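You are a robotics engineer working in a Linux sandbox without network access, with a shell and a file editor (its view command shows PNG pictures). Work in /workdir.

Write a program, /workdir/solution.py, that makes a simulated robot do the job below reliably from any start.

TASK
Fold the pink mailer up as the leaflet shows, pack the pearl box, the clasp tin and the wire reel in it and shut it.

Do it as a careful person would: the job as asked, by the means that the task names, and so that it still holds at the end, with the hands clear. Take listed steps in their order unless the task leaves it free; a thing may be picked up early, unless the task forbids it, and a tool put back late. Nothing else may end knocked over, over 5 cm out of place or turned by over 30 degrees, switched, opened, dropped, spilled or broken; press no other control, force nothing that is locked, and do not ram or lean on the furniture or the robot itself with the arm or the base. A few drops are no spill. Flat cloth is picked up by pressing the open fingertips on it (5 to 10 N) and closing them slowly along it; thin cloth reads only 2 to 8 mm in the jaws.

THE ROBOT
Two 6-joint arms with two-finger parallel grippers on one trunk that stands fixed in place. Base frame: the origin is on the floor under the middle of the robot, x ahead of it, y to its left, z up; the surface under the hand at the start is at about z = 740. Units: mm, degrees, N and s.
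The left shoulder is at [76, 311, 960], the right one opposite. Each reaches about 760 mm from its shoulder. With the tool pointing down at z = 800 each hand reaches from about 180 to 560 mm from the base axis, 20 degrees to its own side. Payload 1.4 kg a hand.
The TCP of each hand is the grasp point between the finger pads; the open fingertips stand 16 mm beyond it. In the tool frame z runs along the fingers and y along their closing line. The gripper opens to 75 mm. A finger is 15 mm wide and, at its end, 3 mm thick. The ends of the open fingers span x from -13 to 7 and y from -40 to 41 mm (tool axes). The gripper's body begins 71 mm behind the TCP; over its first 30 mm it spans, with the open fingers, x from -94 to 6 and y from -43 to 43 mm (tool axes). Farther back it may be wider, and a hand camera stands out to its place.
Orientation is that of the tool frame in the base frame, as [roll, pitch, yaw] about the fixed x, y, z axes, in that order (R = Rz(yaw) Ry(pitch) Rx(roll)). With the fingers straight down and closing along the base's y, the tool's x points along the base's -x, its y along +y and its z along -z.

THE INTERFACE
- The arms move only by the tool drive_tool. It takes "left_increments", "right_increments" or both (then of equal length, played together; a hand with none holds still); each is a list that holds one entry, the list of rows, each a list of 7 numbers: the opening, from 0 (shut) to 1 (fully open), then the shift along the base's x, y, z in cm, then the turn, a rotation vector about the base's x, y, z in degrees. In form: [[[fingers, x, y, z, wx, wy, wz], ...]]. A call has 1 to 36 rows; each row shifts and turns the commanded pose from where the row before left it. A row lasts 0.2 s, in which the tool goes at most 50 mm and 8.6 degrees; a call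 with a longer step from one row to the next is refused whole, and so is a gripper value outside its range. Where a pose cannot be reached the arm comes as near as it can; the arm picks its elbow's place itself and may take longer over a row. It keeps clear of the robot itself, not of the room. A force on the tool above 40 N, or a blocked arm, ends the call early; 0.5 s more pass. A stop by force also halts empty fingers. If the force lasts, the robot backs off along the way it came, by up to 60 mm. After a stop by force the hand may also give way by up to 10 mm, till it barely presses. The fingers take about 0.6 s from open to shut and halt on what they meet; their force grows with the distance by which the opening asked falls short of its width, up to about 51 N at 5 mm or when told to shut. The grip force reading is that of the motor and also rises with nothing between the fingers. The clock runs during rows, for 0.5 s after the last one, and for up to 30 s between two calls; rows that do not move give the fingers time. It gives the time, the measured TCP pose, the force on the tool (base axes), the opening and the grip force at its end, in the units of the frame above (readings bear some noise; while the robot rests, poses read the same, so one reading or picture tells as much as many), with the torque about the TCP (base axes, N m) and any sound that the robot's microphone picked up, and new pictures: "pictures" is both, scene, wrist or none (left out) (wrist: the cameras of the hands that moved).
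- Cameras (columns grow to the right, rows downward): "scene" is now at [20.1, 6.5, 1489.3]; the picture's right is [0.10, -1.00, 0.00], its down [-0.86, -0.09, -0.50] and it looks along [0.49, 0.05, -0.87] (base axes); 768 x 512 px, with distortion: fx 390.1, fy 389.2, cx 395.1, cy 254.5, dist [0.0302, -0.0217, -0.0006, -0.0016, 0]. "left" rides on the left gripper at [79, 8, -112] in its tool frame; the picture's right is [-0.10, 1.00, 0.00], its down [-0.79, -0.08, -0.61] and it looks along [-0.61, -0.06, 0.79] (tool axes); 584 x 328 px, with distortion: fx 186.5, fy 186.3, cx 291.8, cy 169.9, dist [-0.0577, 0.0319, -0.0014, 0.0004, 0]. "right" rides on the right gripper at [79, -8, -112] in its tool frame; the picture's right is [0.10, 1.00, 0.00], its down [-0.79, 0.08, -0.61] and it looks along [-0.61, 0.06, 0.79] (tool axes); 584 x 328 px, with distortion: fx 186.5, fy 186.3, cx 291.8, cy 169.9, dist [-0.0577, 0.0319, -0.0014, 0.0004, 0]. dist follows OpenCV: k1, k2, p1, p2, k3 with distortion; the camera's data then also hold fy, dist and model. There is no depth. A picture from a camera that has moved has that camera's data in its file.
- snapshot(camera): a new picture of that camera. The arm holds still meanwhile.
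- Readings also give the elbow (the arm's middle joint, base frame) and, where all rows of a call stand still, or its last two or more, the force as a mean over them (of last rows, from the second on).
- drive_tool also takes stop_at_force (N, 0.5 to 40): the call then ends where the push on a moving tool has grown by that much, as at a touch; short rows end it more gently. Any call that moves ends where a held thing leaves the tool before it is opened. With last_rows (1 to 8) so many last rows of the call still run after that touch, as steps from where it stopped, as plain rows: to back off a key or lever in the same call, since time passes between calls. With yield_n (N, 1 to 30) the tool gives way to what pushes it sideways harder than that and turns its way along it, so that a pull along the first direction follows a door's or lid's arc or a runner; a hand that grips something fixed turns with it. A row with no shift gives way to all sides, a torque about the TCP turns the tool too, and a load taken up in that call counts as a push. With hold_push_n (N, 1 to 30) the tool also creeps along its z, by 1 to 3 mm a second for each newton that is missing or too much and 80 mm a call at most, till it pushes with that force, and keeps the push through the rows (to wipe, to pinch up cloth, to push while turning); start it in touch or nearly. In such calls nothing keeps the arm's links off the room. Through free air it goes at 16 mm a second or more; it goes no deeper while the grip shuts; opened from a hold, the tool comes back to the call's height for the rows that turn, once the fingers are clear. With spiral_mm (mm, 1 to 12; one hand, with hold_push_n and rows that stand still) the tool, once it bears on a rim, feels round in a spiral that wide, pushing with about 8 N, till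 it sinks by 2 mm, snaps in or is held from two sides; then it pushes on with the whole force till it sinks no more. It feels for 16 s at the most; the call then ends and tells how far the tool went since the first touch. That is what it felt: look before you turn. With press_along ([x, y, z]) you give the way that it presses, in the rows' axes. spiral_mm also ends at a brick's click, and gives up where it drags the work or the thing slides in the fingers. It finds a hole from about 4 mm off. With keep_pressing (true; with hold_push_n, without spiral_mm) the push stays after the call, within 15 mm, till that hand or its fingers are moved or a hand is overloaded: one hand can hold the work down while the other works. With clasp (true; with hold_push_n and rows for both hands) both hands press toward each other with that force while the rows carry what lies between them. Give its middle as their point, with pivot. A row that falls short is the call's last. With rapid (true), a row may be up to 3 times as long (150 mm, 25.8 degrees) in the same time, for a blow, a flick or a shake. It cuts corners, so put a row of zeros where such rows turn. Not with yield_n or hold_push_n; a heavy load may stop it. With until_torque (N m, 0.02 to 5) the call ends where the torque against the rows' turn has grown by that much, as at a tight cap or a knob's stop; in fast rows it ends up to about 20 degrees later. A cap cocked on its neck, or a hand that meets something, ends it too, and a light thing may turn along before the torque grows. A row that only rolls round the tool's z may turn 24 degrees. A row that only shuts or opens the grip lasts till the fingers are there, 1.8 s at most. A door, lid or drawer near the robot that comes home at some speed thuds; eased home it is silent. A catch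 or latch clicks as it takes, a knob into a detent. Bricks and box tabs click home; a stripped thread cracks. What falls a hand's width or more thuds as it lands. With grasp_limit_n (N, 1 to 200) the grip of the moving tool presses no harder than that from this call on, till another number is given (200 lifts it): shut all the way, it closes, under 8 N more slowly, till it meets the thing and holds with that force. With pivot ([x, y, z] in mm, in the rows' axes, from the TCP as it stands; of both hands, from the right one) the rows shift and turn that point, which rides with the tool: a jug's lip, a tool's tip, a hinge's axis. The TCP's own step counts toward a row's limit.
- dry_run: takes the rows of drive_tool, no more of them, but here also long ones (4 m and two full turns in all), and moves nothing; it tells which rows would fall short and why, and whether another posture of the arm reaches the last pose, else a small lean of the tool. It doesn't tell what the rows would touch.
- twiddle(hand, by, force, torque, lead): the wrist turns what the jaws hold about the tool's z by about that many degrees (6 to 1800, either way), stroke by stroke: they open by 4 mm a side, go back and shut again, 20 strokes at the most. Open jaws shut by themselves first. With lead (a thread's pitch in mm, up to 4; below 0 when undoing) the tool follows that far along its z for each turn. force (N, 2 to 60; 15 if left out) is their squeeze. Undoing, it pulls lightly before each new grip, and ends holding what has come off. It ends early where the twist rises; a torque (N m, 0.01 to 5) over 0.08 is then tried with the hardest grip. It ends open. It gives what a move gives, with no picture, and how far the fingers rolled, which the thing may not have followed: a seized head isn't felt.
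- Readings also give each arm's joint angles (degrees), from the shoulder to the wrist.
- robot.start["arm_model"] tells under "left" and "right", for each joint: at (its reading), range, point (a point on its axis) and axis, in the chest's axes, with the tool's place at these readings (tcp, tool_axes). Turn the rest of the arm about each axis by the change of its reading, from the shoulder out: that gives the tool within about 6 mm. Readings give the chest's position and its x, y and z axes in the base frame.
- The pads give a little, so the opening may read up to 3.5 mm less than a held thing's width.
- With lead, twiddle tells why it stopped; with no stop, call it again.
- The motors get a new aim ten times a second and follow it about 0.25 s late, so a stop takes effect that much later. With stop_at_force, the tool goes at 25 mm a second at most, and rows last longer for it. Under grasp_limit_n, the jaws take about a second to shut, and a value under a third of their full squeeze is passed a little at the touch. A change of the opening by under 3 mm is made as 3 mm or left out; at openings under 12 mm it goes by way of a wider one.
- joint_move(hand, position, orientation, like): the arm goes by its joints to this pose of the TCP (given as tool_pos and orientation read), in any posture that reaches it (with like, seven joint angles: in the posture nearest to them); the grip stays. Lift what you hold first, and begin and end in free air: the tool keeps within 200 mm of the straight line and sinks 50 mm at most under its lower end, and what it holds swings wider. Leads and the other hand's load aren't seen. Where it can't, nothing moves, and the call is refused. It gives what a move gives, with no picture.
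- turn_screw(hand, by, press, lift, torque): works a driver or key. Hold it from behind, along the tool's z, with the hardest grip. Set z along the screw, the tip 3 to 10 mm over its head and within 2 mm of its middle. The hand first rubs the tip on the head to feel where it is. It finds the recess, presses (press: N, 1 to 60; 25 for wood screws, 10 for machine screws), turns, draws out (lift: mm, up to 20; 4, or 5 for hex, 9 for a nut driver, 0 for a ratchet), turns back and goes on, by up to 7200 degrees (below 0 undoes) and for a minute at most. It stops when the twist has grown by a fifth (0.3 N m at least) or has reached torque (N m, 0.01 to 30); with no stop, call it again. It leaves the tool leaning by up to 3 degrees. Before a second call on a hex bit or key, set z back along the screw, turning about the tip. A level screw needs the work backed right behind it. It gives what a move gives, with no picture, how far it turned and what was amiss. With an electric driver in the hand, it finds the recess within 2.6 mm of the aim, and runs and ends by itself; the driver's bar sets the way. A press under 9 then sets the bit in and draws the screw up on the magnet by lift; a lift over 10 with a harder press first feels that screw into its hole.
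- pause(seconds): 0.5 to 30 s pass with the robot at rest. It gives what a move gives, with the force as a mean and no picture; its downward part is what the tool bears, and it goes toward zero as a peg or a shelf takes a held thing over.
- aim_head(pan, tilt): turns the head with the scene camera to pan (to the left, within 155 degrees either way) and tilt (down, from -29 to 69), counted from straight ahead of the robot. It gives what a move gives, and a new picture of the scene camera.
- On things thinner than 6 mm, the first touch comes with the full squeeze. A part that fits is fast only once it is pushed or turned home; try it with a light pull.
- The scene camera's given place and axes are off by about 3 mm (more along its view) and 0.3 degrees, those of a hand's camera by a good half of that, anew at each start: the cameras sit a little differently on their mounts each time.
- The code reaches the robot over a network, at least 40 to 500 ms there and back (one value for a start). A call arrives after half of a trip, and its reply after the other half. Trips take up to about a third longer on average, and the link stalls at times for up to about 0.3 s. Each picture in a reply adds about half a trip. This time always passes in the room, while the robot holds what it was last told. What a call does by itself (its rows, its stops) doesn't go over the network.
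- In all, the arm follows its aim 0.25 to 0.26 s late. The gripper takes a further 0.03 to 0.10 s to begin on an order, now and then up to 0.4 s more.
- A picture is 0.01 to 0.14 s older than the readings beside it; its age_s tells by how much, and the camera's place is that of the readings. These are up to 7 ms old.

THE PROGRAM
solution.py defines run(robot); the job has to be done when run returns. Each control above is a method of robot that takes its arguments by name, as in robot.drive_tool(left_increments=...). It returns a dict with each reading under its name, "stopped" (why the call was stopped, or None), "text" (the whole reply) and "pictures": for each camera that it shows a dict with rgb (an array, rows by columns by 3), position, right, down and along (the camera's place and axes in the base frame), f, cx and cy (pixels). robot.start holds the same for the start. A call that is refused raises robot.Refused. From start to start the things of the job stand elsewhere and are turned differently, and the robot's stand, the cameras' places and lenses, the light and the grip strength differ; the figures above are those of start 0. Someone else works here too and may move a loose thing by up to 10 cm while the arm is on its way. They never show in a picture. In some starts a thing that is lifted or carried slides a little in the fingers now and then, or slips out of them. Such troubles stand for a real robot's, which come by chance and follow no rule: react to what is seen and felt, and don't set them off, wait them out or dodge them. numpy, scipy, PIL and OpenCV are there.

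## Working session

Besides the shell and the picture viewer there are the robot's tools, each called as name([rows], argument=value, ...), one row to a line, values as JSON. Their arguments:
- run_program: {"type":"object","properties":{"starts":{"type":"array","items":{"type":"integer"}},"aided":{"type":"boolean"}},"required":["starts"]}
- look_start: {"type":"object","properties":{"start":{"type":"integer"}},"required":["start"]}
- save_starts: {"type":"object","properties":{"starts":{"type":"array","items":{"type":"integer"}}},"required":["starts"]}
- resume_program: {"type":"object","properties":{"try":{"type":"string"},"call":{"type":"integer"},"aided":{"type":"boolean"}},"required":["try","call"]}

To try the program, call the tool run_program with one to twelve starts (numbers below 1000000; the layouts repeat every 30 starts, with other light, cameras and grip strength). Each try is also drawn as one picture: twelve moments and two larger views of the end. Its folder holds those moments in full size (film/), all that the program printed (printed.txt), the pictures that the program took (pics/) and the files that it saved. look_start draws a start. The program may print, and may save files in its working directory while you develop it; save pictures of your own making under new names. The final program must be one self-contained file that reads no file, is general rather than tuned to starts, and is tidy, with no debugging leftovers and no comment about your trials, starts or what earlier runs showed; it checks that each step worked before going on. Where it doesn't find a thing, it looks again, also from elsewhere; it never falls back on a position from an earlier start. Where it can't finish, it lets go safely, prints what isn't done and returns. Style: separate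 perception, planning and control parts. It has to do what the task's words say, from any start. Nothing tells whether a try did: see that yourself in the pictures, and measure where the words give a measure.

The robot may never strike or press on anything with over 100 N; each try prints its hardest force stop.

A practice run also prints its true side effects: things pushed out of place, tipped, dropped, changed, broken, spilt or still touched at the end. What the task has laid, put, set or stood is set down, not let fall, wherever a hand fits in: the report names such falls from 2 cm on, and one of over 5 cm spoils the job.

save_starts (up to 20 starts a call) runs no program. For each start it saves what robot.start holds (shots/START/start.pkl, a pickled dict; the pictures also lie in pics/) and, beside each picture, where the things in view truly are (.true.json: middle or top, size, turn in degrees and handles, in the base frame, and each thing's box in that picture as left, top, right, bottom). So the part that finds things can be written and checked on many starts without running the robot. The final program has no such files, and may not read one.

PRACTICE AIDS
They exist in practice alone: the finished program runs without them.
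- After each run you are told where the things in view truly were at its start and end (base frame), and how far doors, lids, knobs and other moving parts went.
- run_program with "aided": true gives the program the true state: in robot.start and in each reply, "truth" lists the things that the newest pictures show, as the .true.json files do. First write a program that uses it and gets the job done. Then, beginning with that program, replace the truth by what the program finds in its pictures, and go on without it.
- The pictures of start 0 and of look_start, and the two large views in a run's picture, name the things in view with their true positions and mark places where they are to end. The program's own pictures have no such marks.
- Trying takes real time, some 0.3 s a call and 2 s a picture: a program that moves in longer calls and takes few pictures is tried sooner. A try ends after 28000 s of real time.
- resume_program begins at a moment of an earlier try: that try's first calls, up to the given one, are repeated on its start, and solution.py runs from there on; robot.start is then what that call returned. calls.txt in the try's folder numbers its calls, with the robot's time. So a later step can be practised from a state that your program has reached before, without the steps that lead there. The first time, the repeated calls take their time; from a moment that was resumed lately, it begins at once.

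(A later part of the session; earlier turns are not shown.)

```bash
cd /workdir; ls; ls src dev; wc -l src/* dev/*.py; cat src/a_geom.py src/b_arm.py
```

```text
__pycache__
dev
dev_081
geo0.py
ortho0.py
pics
runs
shots
solution.py
src
start0
dev:
c1.py
c2.py
c3.py
c4.py
c5.py
c6.py
c7.py
cal.pkl
calib.txt
cam.py
clear.py
e1.py
e10.py
e11.py
e12.py
e13.py
e14.py
e15.py
e16.py
e17.py
e18.py
e19.py
e2.py
e20.py
e21.py
e22.py
e23.py
e24.py
e25.py
e26.py
e27.py
e28.py
e29.py
e3.py
e30.py
e31.py
e32.py
e33.py
e34.py
e35.py
e36.py
e37.py
e38.py
e39.py
e4.py
e5.py
e6.py
e7.py
e8.py
e9.py
flat.py
h.py
kin.py
last.sh
lay.py
lib0.py
lib1.py
mk.sh
model.py
mont.py
off.py
pr.sh
steps.py
t.py
t1.py
t2.py
t3.py
t4.py
t5.py

src:
a_geom.py
b_arm.py
c_mailer.py
f_control.py
    93 src/a_geom.py
   102 src/b_arm.py
    88 src/c_mailer.py
   180 src/f_control.py
    38 dev/c1.py
    40 dev/c2.py
    43 dev/c3.py
     9 dev/c4.py
    18 dev/c5.py
     8 dev/c6.py
    13 dev/c7.py
    17 dev/cam.py
    86 dev/clear.py
    19 dev/e1.py
    15 dev/e10.py
    29 dev/e11.py
    19 dev/e12.py
    18 dev/e13.py
    15 dev/e14.py
     6 dev/e15.py
    10 dev/e16.py
     6 dev/e17.py
     6 dev/e18.py
    16 dev/e19.py
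    18 dev/e2.py
     8 dev/e20.py
     7 dev/e21.py
    11 dev/e22.py
     9 dev/e23.py
     7 dev/e24.py
     7 dev/e25.py
    19 dev/e26.py
    12 dev/e27.py
     5 dev/e28.py
     5 dev/e29.py
    17 dev/e3.py
    13 dev/e30.py
     7 dev/e31.py
    21 dev/e32.py
     7 dev/e33.py
    12 dev/e34.py
     8 dev/e35.py
     8 dev/e36.py
     9 dev/e37.py
     8 dev/e38.py
     7 dev/e39.py
    16 dev/e4.py
    18 dev/e5.py
    13 dev/e6.py
     9 dev/e7.py
    18 dev/e8.py
     9 dev/e9.py
    44 dev/flat.py
    71 dev/h.py
    28 dev/kin.py
     6 dev/lay.py
    67 dev/lib0.py
    24 dev/lib1.py
    30 dev/model.py
    14 dev/mont.py
     5 dev/off.py
   351 dev/steps.py
    42 dev/t.py
    14 dev/t1.py
     9 dev/t2.py
    21 dev/t3.py
    66 dev/t4.py
    18 dev/t5.py
  2012 total
"""Folds a roll-end mailer from its flat blank, packs three things in it and shuts it.

Parts: geometry and models, perception, planning, control, and the job itself.
Units are mm, degrees and N. The mailer's own frame has X to the right of someone
who faces its front wall, Y towards the lid and Z up from the table.
"""
from dataclasses import dataclass, field, replace

import cv2
import numpy as np
from scipy.ndimage import map_coordinates
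from scipy.optimize import least_squares
from scipy.spatial.transform import Rotation

TABLE_Z = 740.0
LEFT, RIGHT = "left", "right"
SIDES = (LEFT, RIGHT)
SIGN = {LEFT: -1, RIGHT: 1}
OTHER = {LEFT: RIGHT, RIGHT: LEFT}
EX, EY, EZ = np.eye(3)


class Failure(Exception):
    """A step of the job cannot be finished."""


# ======================================================================================
# Geometry
# ======================================================================================

def vec(*values):
    return np.array(values, float)


def unit(v):
    v = np.asarray(v, float)
    return v / np.linalg.norm(v)


def sin(degrees):
    return np.sin(np.radians(degrees))


def cos(degrees):
    return np.cos(np.radians(degrees))


def wrap(degrees, period=360.0):
    return (degrees + period / 2) % period - period / 2


def turn(rotation_vector):
    """Rotation matrix of a rotation vector in degrees."""
    return cv2.Rodrigues(np.radians(np.asarray(rotation_vector, float)))[0]


def turn_vector(matrix):
    return Rotation.from_matrix(matrix).as_rotvec(degrees=True)


def tool_axes(along, camera_side):
    """Tool orientation with the fingers pointing along a direction and the camera to one side."""
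    z = unit(along)
    x = unit(np.asarray(camera_side, float) - z * (z @ camera_side))
    return np.column_stack([x, np.cross(z, x), z])


@dataclass
class Pose:
    p: np.ndarray
    R: np.ndarray = field(default_factory=lambda: np.eye(3))

    def __matmul__(self, other):
        return Pose(self.p + self.R @ other.p, self.R @ other.R)

    def inverse(self):
        return Pose(-self.R.T @ self.p, self.R.T)

    def apply(self, points):
        return np.asarray(points, float) @ self.R.T + self.p

    def shifted(self, offset):
        return Pose(self.p + offset, self.R)

    def turned(self, rotation_vector, about):
        R = turn(rotation_vector)
        return Pose(about + R @ (self.p - about), R @ self.R)

    def towards(self, other, share):
        return Pose(self.p + share * (other.p - self.p),
                    turn(share * turn_vector(other.R @ self.R.T)) @ self.R)


# ======================================================================================
# Model of an arm
# ======================================================================================

JOINT_LOW = vec(-148, -88, 20, -88, 2, -118)
JOINT_HIGH = vec(173, 118, 175, 88, 178, 118)
JOINT_STIFFNESS = vec(80, 80, 80, 10, 10, 10) * 1000 * np.pi / 180    # N mm per degree
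JOINT_FRICTION = vec(0.12, 0.37, 0.22, 0.29, 0.27, 0.2)                # degrees of lag
UNSEEN_FLEX = 0.06    # share of a joint's wind-up that lies beyond its motor's reading
UPPER_ARM, FOREARM, WRIST_LINK = 264.0, vec(-60, 0, 245), 74.0
WRIST_TO_TCP = vec(44.2, 0, 166.2)
TCP_TO_TIP = Pose(vec(3, 0, 15))
FULL_GAP = 75.0


class ArmModel:
    """Kinematics of one arm, as its motors read it and as it truly stands.

    The errors are six joint offsets, the shift and tilt of the arm's foot, and the
    shift and tilt of the hand camera on its mount.
    """

    ERROR_SPREAD = vec(1.2, 2, 2.5, 3, 2, 2, 5, 5, 4, 0.8, 0.8, 1.7, 1.7, 2.2, 0.2, 0.2)

    def __init__(self, side):
        self.sign = SIGN[side]
        self.foot = vec(60, -300 * self.sign, 960)
        self.errors = np.zeros(16)

    def chain(self, q):
        """Points on the six joint axes, the axes, and the TCP's pose."""
        R = turn(EZ * self.sign * q[0])
        shoulder, pitch_axis = self.foot + 20 * R[:, 0], R[:, 1]
        R = R @ turn(EY * q[1])
        elbow = shoulder + UPPER_ARM * R[:, 2]
        R = R @ turn(EY * q[2])
        wrist = elbow + R @ FOREARM
        R = R @ turn(EY * q[3])
        knuckle, swing_axis = wrist + WRIST_LINK * R[:, 2], self.sign * R[:, 0]
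        R = R @ turn(EX * self.sign * (q[4] - 90)) @ turn(EZ * self.sign * q[5])
        points = np.array([self.foot, shoulder, elbow, wrist, knuckle, knuckle])
        axes = np.array([self.sign * EZ, pitch_axis, pitch_axis, pitch_axis, swing_axis,
                         self.sign * R[:, 2]])
        return points, axes, Pose(knuckle + R @ WRIST_TO_TCP, R)

    def read_tcp(self, q):
        return self.chain(q)[2]

    def read_joints(self, tcp):
        """Joint angles for a TCP pose as it is read; a pose too far off gives a straight elbow."""
        knuckle = tcp.p - tcp.R @ WRIST_TO_TCP - self.foot
        heading = np.degrees(np.arctan2(knuckle[1], knuckle[0]))
        plane = turn(EZ * heading)
        along = plane.T @ tcp.R[:, 2]
        pitch = np.degrees(np.arctan2(along[0], along[2])) % 360
        swing = -np.degrees(np.arcsin(np.clip(along[1], -1, 1)))
        wrist = plane.T @ knuckle - 20 * EX - WRIST_LINK * vec(sin(pitch), 0, cos(pitch))
        forearm = np.linalg.norm(FOREARM)
        bend = np.arccos(np.clip((wrist @ wrist - UPPER_ARM ** 2 - forearm ** 2)
                                 / (2 * UPPER_ARM * forearm), -1, 1))
        shoulder = np.degrees(np.arctan2(wrist[0], wrist[2])
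                              - np.arctan2(forearm * np.sin(bend), UPPER_ARM + forearm * np.cos(bend)))
        elbow = np.degrees(bend + np.arctan2(-FOREARM[0], FOREARM[2]))
        roll = (plane @ turn(EY * pitch) @ turn(EX * swing)).T @ tcp.R
        return vec(self.sign * heading, shoulder, elbow, pitch - shoulder - elbow,
                   90 + self.sign * swing, self.sign * np.degrees(np.arctan2(roll[1, 0], roll[0, 0])))

    def footing(self, errors):
        tilt = turn([errors[9], errors[10], 0])
        return Pose(self.foot + errors[6:9] - tilt @ self.foot, tilt)

    def tip(self, q, errors=None):
        """True pose of the point between the fingertips at these joint readings."""
        errors = self.errors if errors is None else errors
        return self.footing(errors) @ self.read_tcp(q + errors[:6]) @ TCP_TO_TIP

    def joints(self, tip):
        """Joint readings at which the fingertips truly have this pose."""
        tcp = self.footing(self.errors).inverse() @ tip @ TCP_TO_TIP.inverse()
        return self.read_joints(tcp) - self.errors[:6]

    def camera(self, q, mount, errors=None):
        """True pose of the hand camera, whose given pose in the tool's frame is mount."""
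        errors = self.errors if errors is None else errors
        true_mount = Pose(mount.p + errors[11:14], mount.R @ turn([errors[14], errors[15], 0]))
        return self.tip(q, errors) @ TCP_TO_TIP.inverse() @ true_mount

    def margin(self, tip):
        """Degrees that the joints have left to their limits at this pose."""
        q = self.joints(tip)
        return min((q - JOINT_LOW).min(), (JOINT_HIGH - q).min())

    def jacobian(self, q, point):
        """Shift of a point on the tool (mm) and turn of the tool per degree of each joint."""
        points, axes, _ = self.chain(q)
        return np.vstack([np.radians(np.cross(axes, point - points)).T, axes.T])

    def wind_up(self, q, force, point):
        """How far the soft joints must be aimed past q to exert this force at this point."""
        return np.degrees(self.jacobian(q, point)[:3].T @ force) / JOINT_STIFFNESS
```

```bash
cd /workdir; cat src/c_mailer.py src/f_control.py
```

```text
# ======================================================================================
# Model of the mailer
# ======================================================================================

CARD = 3.0
HALF_WIDTH, HALF_DEPTH, WALL = 98.2, 56.5, 63.0
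FRONT, BACK = "front", "back"
END_SIGN = {FRONT: -1, BACK: 1}


@dataclass
class Panel:
    """A panel of the flat blank: it hangs on its parent by a crease and reaches outward from it."""
    parent: str
    crease: np.ndarray
    outward: np.ndarray
    outline: np.ndarray

    @property
    def axis(self):
        return np.cross(self.outward, EZ)

    @property
    def length(self):
        return ((self.outline - self.crease) @ self.outward).max()


def blank_panels():
    def panel(parent, crease, outward, outline):
        return Panel(parent, vec(*crease, 0), outward, np.array([(x, y, 0.0) for x, y in outline]))

    def mirrored(half):
        return half + [(-x, y) for x, y in half[::-1]]

    notch = [(11.5 * sin(a), -119.5 + 11.5 * cos(a)) for a in (12, 38, 64, 90)]
    corner = [(63 + 20 * cos(a), 266 + 20 * sin(a)) for a in np.linspace(0, 90, 5)]
    ear = [(95, 58.5), (143, 58.5), (147, 62), (147, 104), (124, 118), (95, 118)]
    panels = {
        "base": panel(None, (0, 0), EY, mirrored([(98.2, -56.5), (98.2, 56.5)])),
        "front wall": panel("base", (0, -56.5), -EY, mirrored(notch + [(95, -119.5), (95, -56.5)])),
        "back wall": panel("base", (0, 56.5), EY, mirrored([(95, 56.5), (95, 119.5)])),
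        "lid": panel("back wall", (0, 119.5), EY, mirrored([(87, 119.5), (87, 229)])),
        "tuck": panel("lid", (0, 229), EY, mirrored([(83, 229)] + corner))}
    for side, sign in SIGN.items():
        for name, parent, crease, outline in (
                ("front ear", "front wall", (95, -88), [(x, -y) for x, y in ear[::-1]]),
                ("back ear", "back wall", (95, 88), ear),
                ("outer wall", "base", (98.2, 0),
                 [(98.2, -57.5), (161.2, -57.5), (161.2, 57.5), (98.2, 57.5)]),
                ("wall top", side + " outer wall", (161.2, 0),
                 [(161.2, -57.5), (168.1, -54), (168.1, 54), (161.2, 57.5)]),
                ("inner wall", side + " wall top", (168.1, 0),
                 [(168.1, -54), (230, -52), (230, 52), (168.1, 54)]),
                ("lid wing", "lid", (87, 190),
                 [(87, 122), (100, 126), (114, 136), (127, 152), (137, 173), (138, 207), (87, 224)])):
            panels[f"{side} {name}"] = panel(parent, (sign * crease[0], crease[1]), sign * EX,
                                             [(sign * x, y) for x, y in outline[::sign]])
    return panels


PANELS = blank_panels()
CREASES = [name for name in PANELS if name != "base"]


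@dataclass
class Mailer:
    """Where the mailer lies and how far each crease is folded."""
    frame: Pose
    angles: dict = field(default_factory=lambda: dict.fromkeys(CREASES, 0.0))

    def folded(self, angles):
        return Mailer(self.frame, {**self.angles, **angles})

    def placements(self):
        """For each panel, the pose that takes its middle plane from the blank to the mailer's frame."""
        poses = {"base": Pose(EZ * CARD / 2)}
        for name in CREASES:
            panel = PANELS[name]
            fold = Pose(np.zeros(3)).turned(panel.axis * self.angles[name], panel.crease)
            poses[name] = poses[panel.parent] @ fold
        return poses

    def face(self, name):
        """A panel's frame: at its crease, x along the crease, y outward, z the way it folds."""
        panel = PANELS[name]
        return self.placements()[name] @ Pose(panel.crease, np.column_stack([panel.axis, panel.outward, EZ]))


# ======================================================================================
# Control
# ======================================================================================

@dataclass
class Goal:
    """Where the fingertips are to be, how far apart, and the force that they are to exert.

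    The force acts at `contact`, a point in the frame of the fingertips.
    """
    pose: Pose
    gap: float = 0.0
    force: np.ndarray = field(default_factory=lambda: np.zeros(3))
    contact: np.ndarray = field(default_factory=lambda: np.zeros(3))

    def towards(self, other, share):
        def mix(a, b):
            return a + share * (np.asarray(b, float) - a)
        return Goal(self.pose.towards(other.pose, share), other.gap,
                    mix(self.force, other.force), mix(self.contact, other.contact))

    def seen_from(self, frame):
        """This goal, given in a frame, in the coordinates that the frame is given in."""
        return replace(self, pose=frame @ self.pose, force=frame.R @ self.force)


class Hand:
    """State of one arm: what it was last told and what it last read."""

    MOST_LAG, MOST_TWIST = 106.0, 20.5    # aimed farther off than this, an arm counts as blocked

    def __init__(self, side, reply):
        self.side = side
        self.model = ArmModel(side)
        self.read(reply)
        self.aim, self.trim = self.q.copy(), np.zeros(6)
        self.goal = Goal(self.tip, self.gap)

    def read(self, reply):
        orientation = Rotation.from_euler("xyz", reply[self.side + "_orientation"], degrees=True)
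        self.tcp = Pose(vec(*reply[self.side + "_tool_pos"]), orientation.as_matrix())
        self.q = self.model.read_joints(self.tcp)
        self.gap = min(reply[self.side + "_finger_gap"], FULL_GAP)
        self.force = -vec(*reply[self.side + "_force"])

    @property
    def tip(self):
        return self.model.tip(self.q - UNSEEN_FLEX * (self.aim - self.q))

    def forget_aim(self):
        """After a stop the robot goes on from where it stands, not from where it was sent."""
        self.aim = self.q.copy()
        self.trim = np.zeros(6)
        self.goal = Goal(self.tip, self.goal.gap)

    def aim_for(self, goal):
        q = self.model.joints(goal.pose)
        wind_up = (1 + UNSEEN_FLEX) * self.model.wind_up(q, goal.force, goal.pose.apply(goal.contact))
        slack = self.model.read_tcp(q).inverse() @ self.model.read_tcp(q + wind_up)
        wind_up /= max(1.0, np.linalg.norm(slack.p) / self.MOST_LAG,
                       np.linalg.norm(turn_vector(slack.R)) / self.MOST_TWIST)
        return np.clip(q + wind_up, JOINT_LOW + 2, JOINT_HIGH - 2)


class Motion:
    """Moves the two soft arms along goals for their true fingertips."""

    ROW_TIME, MAX_ROWS = 0.2, 36

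    def __init__(self, robot):
        self.robot = robot
        self.hands = {side: Hand(side, robot.start) for side in SIDES}
        self.reply = robot.start

    def __getitem__(self, side):
        return self.hands[side]

    def _rows(self, hand, aims):
        """Rows of drive_tool that lead through these (joint aim, gap) pairs."""
        rows, before = [], hand.model.read_tcp(hand.aim)
        for q, gap in aims:
            after = hand.model.read_tcp(q)
            shift, spin = after.p - before.p, turn_vector(after.R @ before.R.T)
            parts = int(max(np.linalg.norm(shift) / 48, np.linalg.norm(spin) / 8.4)) + 1
            rows += [[float(v) for v in (gap / FULL_GAP, *shift / parts / 10, *spin / parts)]] * parts
            before = after
        return rows

    def _play(self, aims, rest=0, **options):
        rows = {side: self._rows(self[side], aims[side]) for side in aims}
        count = max(len(r) for r in rows.values()) + rest
        for side, r in rows.items():
            r += [[r[-1][0]] + [0.0] * 6] * (count - len(r))
            self[side].aim = aims[side][-1][0]
        for first in range(0, count, self.MAX_ROWS):
            self.reply = self.robot.drive_tool(
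                **{side + "_increments": [r[first:first + self.MAX_ROWS]] for side, r in rows.items()},
                **options)
            for hand in self.hands.values():
                hand.read(self.reply)
            if self.reply["stopped"] or "short" in self.reply["text"]:
                for side in SIDES if self.reply["stopped"] else rows:
                    self[side].forget_aim()
                return False
        return True

    def move(self, paths, speed=120.0, rest=0, keep_trim=False, **options):
        """Leads the hands along straight lines through lists of goals, in step with each other."""
        aims = {side: [] for side in paths}
        for index in range(max(len(goals) for goals in paths.values())):
            legs = {side: (self[side].goal, goals[min(index, len(goals) - 1)])
                    for side, goals in paths.items()}
            length = max(max(np.linalg.norm(b.pose.p - a.pose.p),
                             3 * np.linalg.norm(turn_vector(b.pose.R @ a.pose.R.T)),
                             3 * np.linalg.norm(b.force - a.force)) for a, b in legs.values())
            count = int(length / (speed * self.ROW_TIME)) + 1
            for side, (a, b) in legs.items():
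                aims[side] += [(self[side].aim_for(a.towards(b, (k + 1) / count)), b.gap)
                               for k in range(count)]
                self[side].goal = b
        for side, path in aims.items():
            hand, old_trim = self[side], self[side].trim
            if not keep_trim:
                last_leg = path[-1][0] - (path[-3][0] if len(path) > 2 else hand.aim - old_trim)
                hand.trim = JOINT_FRICTION * np.tanh(last_leg / 0.5)
            aims[side] = [(q + old_trim + (hand.trim - old_trim) * (k + 1) / len(path), gap)
                          for k, (q, gap) in enumerate(path)]
        return self._play(aims, rest, **options)

    def travel(self, goals, **options):
        """Takes the hands through free air to one goal each, joint by joint."""
        for _ in range(3):
            arrived = self._swing(goals, **options)
            astray = [side for side in goals if np.abs(self[side].aim - self[side].q).max() > 1.2]
            for side in astray:
                self[side].forget_aim()
            if not arrived or not astray:
                break
        return arrived

    def _swing(self, goals, **options):
        ends = {side: self[side].aim_for(goal) for side, goal in goals.items()}
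        count = int(max(np.linalg.norm((ends[side] - self[side].aim) * vec(1.4, 1.4, 1.3, 1.2, 1, 1))
                        for side in goals) / 7) + 2
        shares = np.linspace(0, 1, count + 1)[1:]
        shares = (shares + shares ** 2 * (3 - 2 * shares)) / 2
        aims = {}
        for side, goal in goals.items():
            hand, way = self[side], ends[side] - self[side].aim
            hand.goal, hand.trim = goal, JOINT_FRICTION * np.tanh(way / 0.5)
            aims[side] = [(hand.aim + s * (way + hand.trim), goal.gap) for s in shares]
        return self._play(aims, **options)

    def settle(self, *sides, tolerance=1.2, tries=3, ignore=None):
        """Trims the aims till the fingertips are at their goals, but for the direction `ignore`."""
        for _ in range(tries):
            aims = {}
            for side in sides:
                hand = self[side]
                tip, goal = hand.tip, hand.goal.pose
                miss, twist = goal.p - tip.p, turn_vector(goal.R @ tip.R.T)
                if ignore is not None:
                    miss = miss - ignore * (miss @ ignore)
                if np.linalg.norm(miss) > tolerance or np.linalg.norm(twist) > tolerance:
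                    step = hand.model.joints(Pose(tip.p + miss, goal.R)) - hand.model.joints(tip)
                    step *= min(1.0, 4.0 / np.abs(step).max())
                    hand.trim = hand.trim + step
                    aims[side] = [(hand.aim + step / 2, hand.goal.gap), (hand.aim + step, hand.goal.gap)]
            if not aims:
                return
            self._play(aims)

    def set_gap(self, gaps, limit=None):
        """Opens or shuts the fingers where the hands stand, and waits for them."""
        for side, gap in gaps.items():
            self[side].goal = replace(self[side].goal, gap=gap)
        options = {} if limit is None else {"grasp_limit_n": limit}
        self._play({side: [(self[side].aim, gap)] for side, gap in gaps.items()}, rest=3, **options)
```

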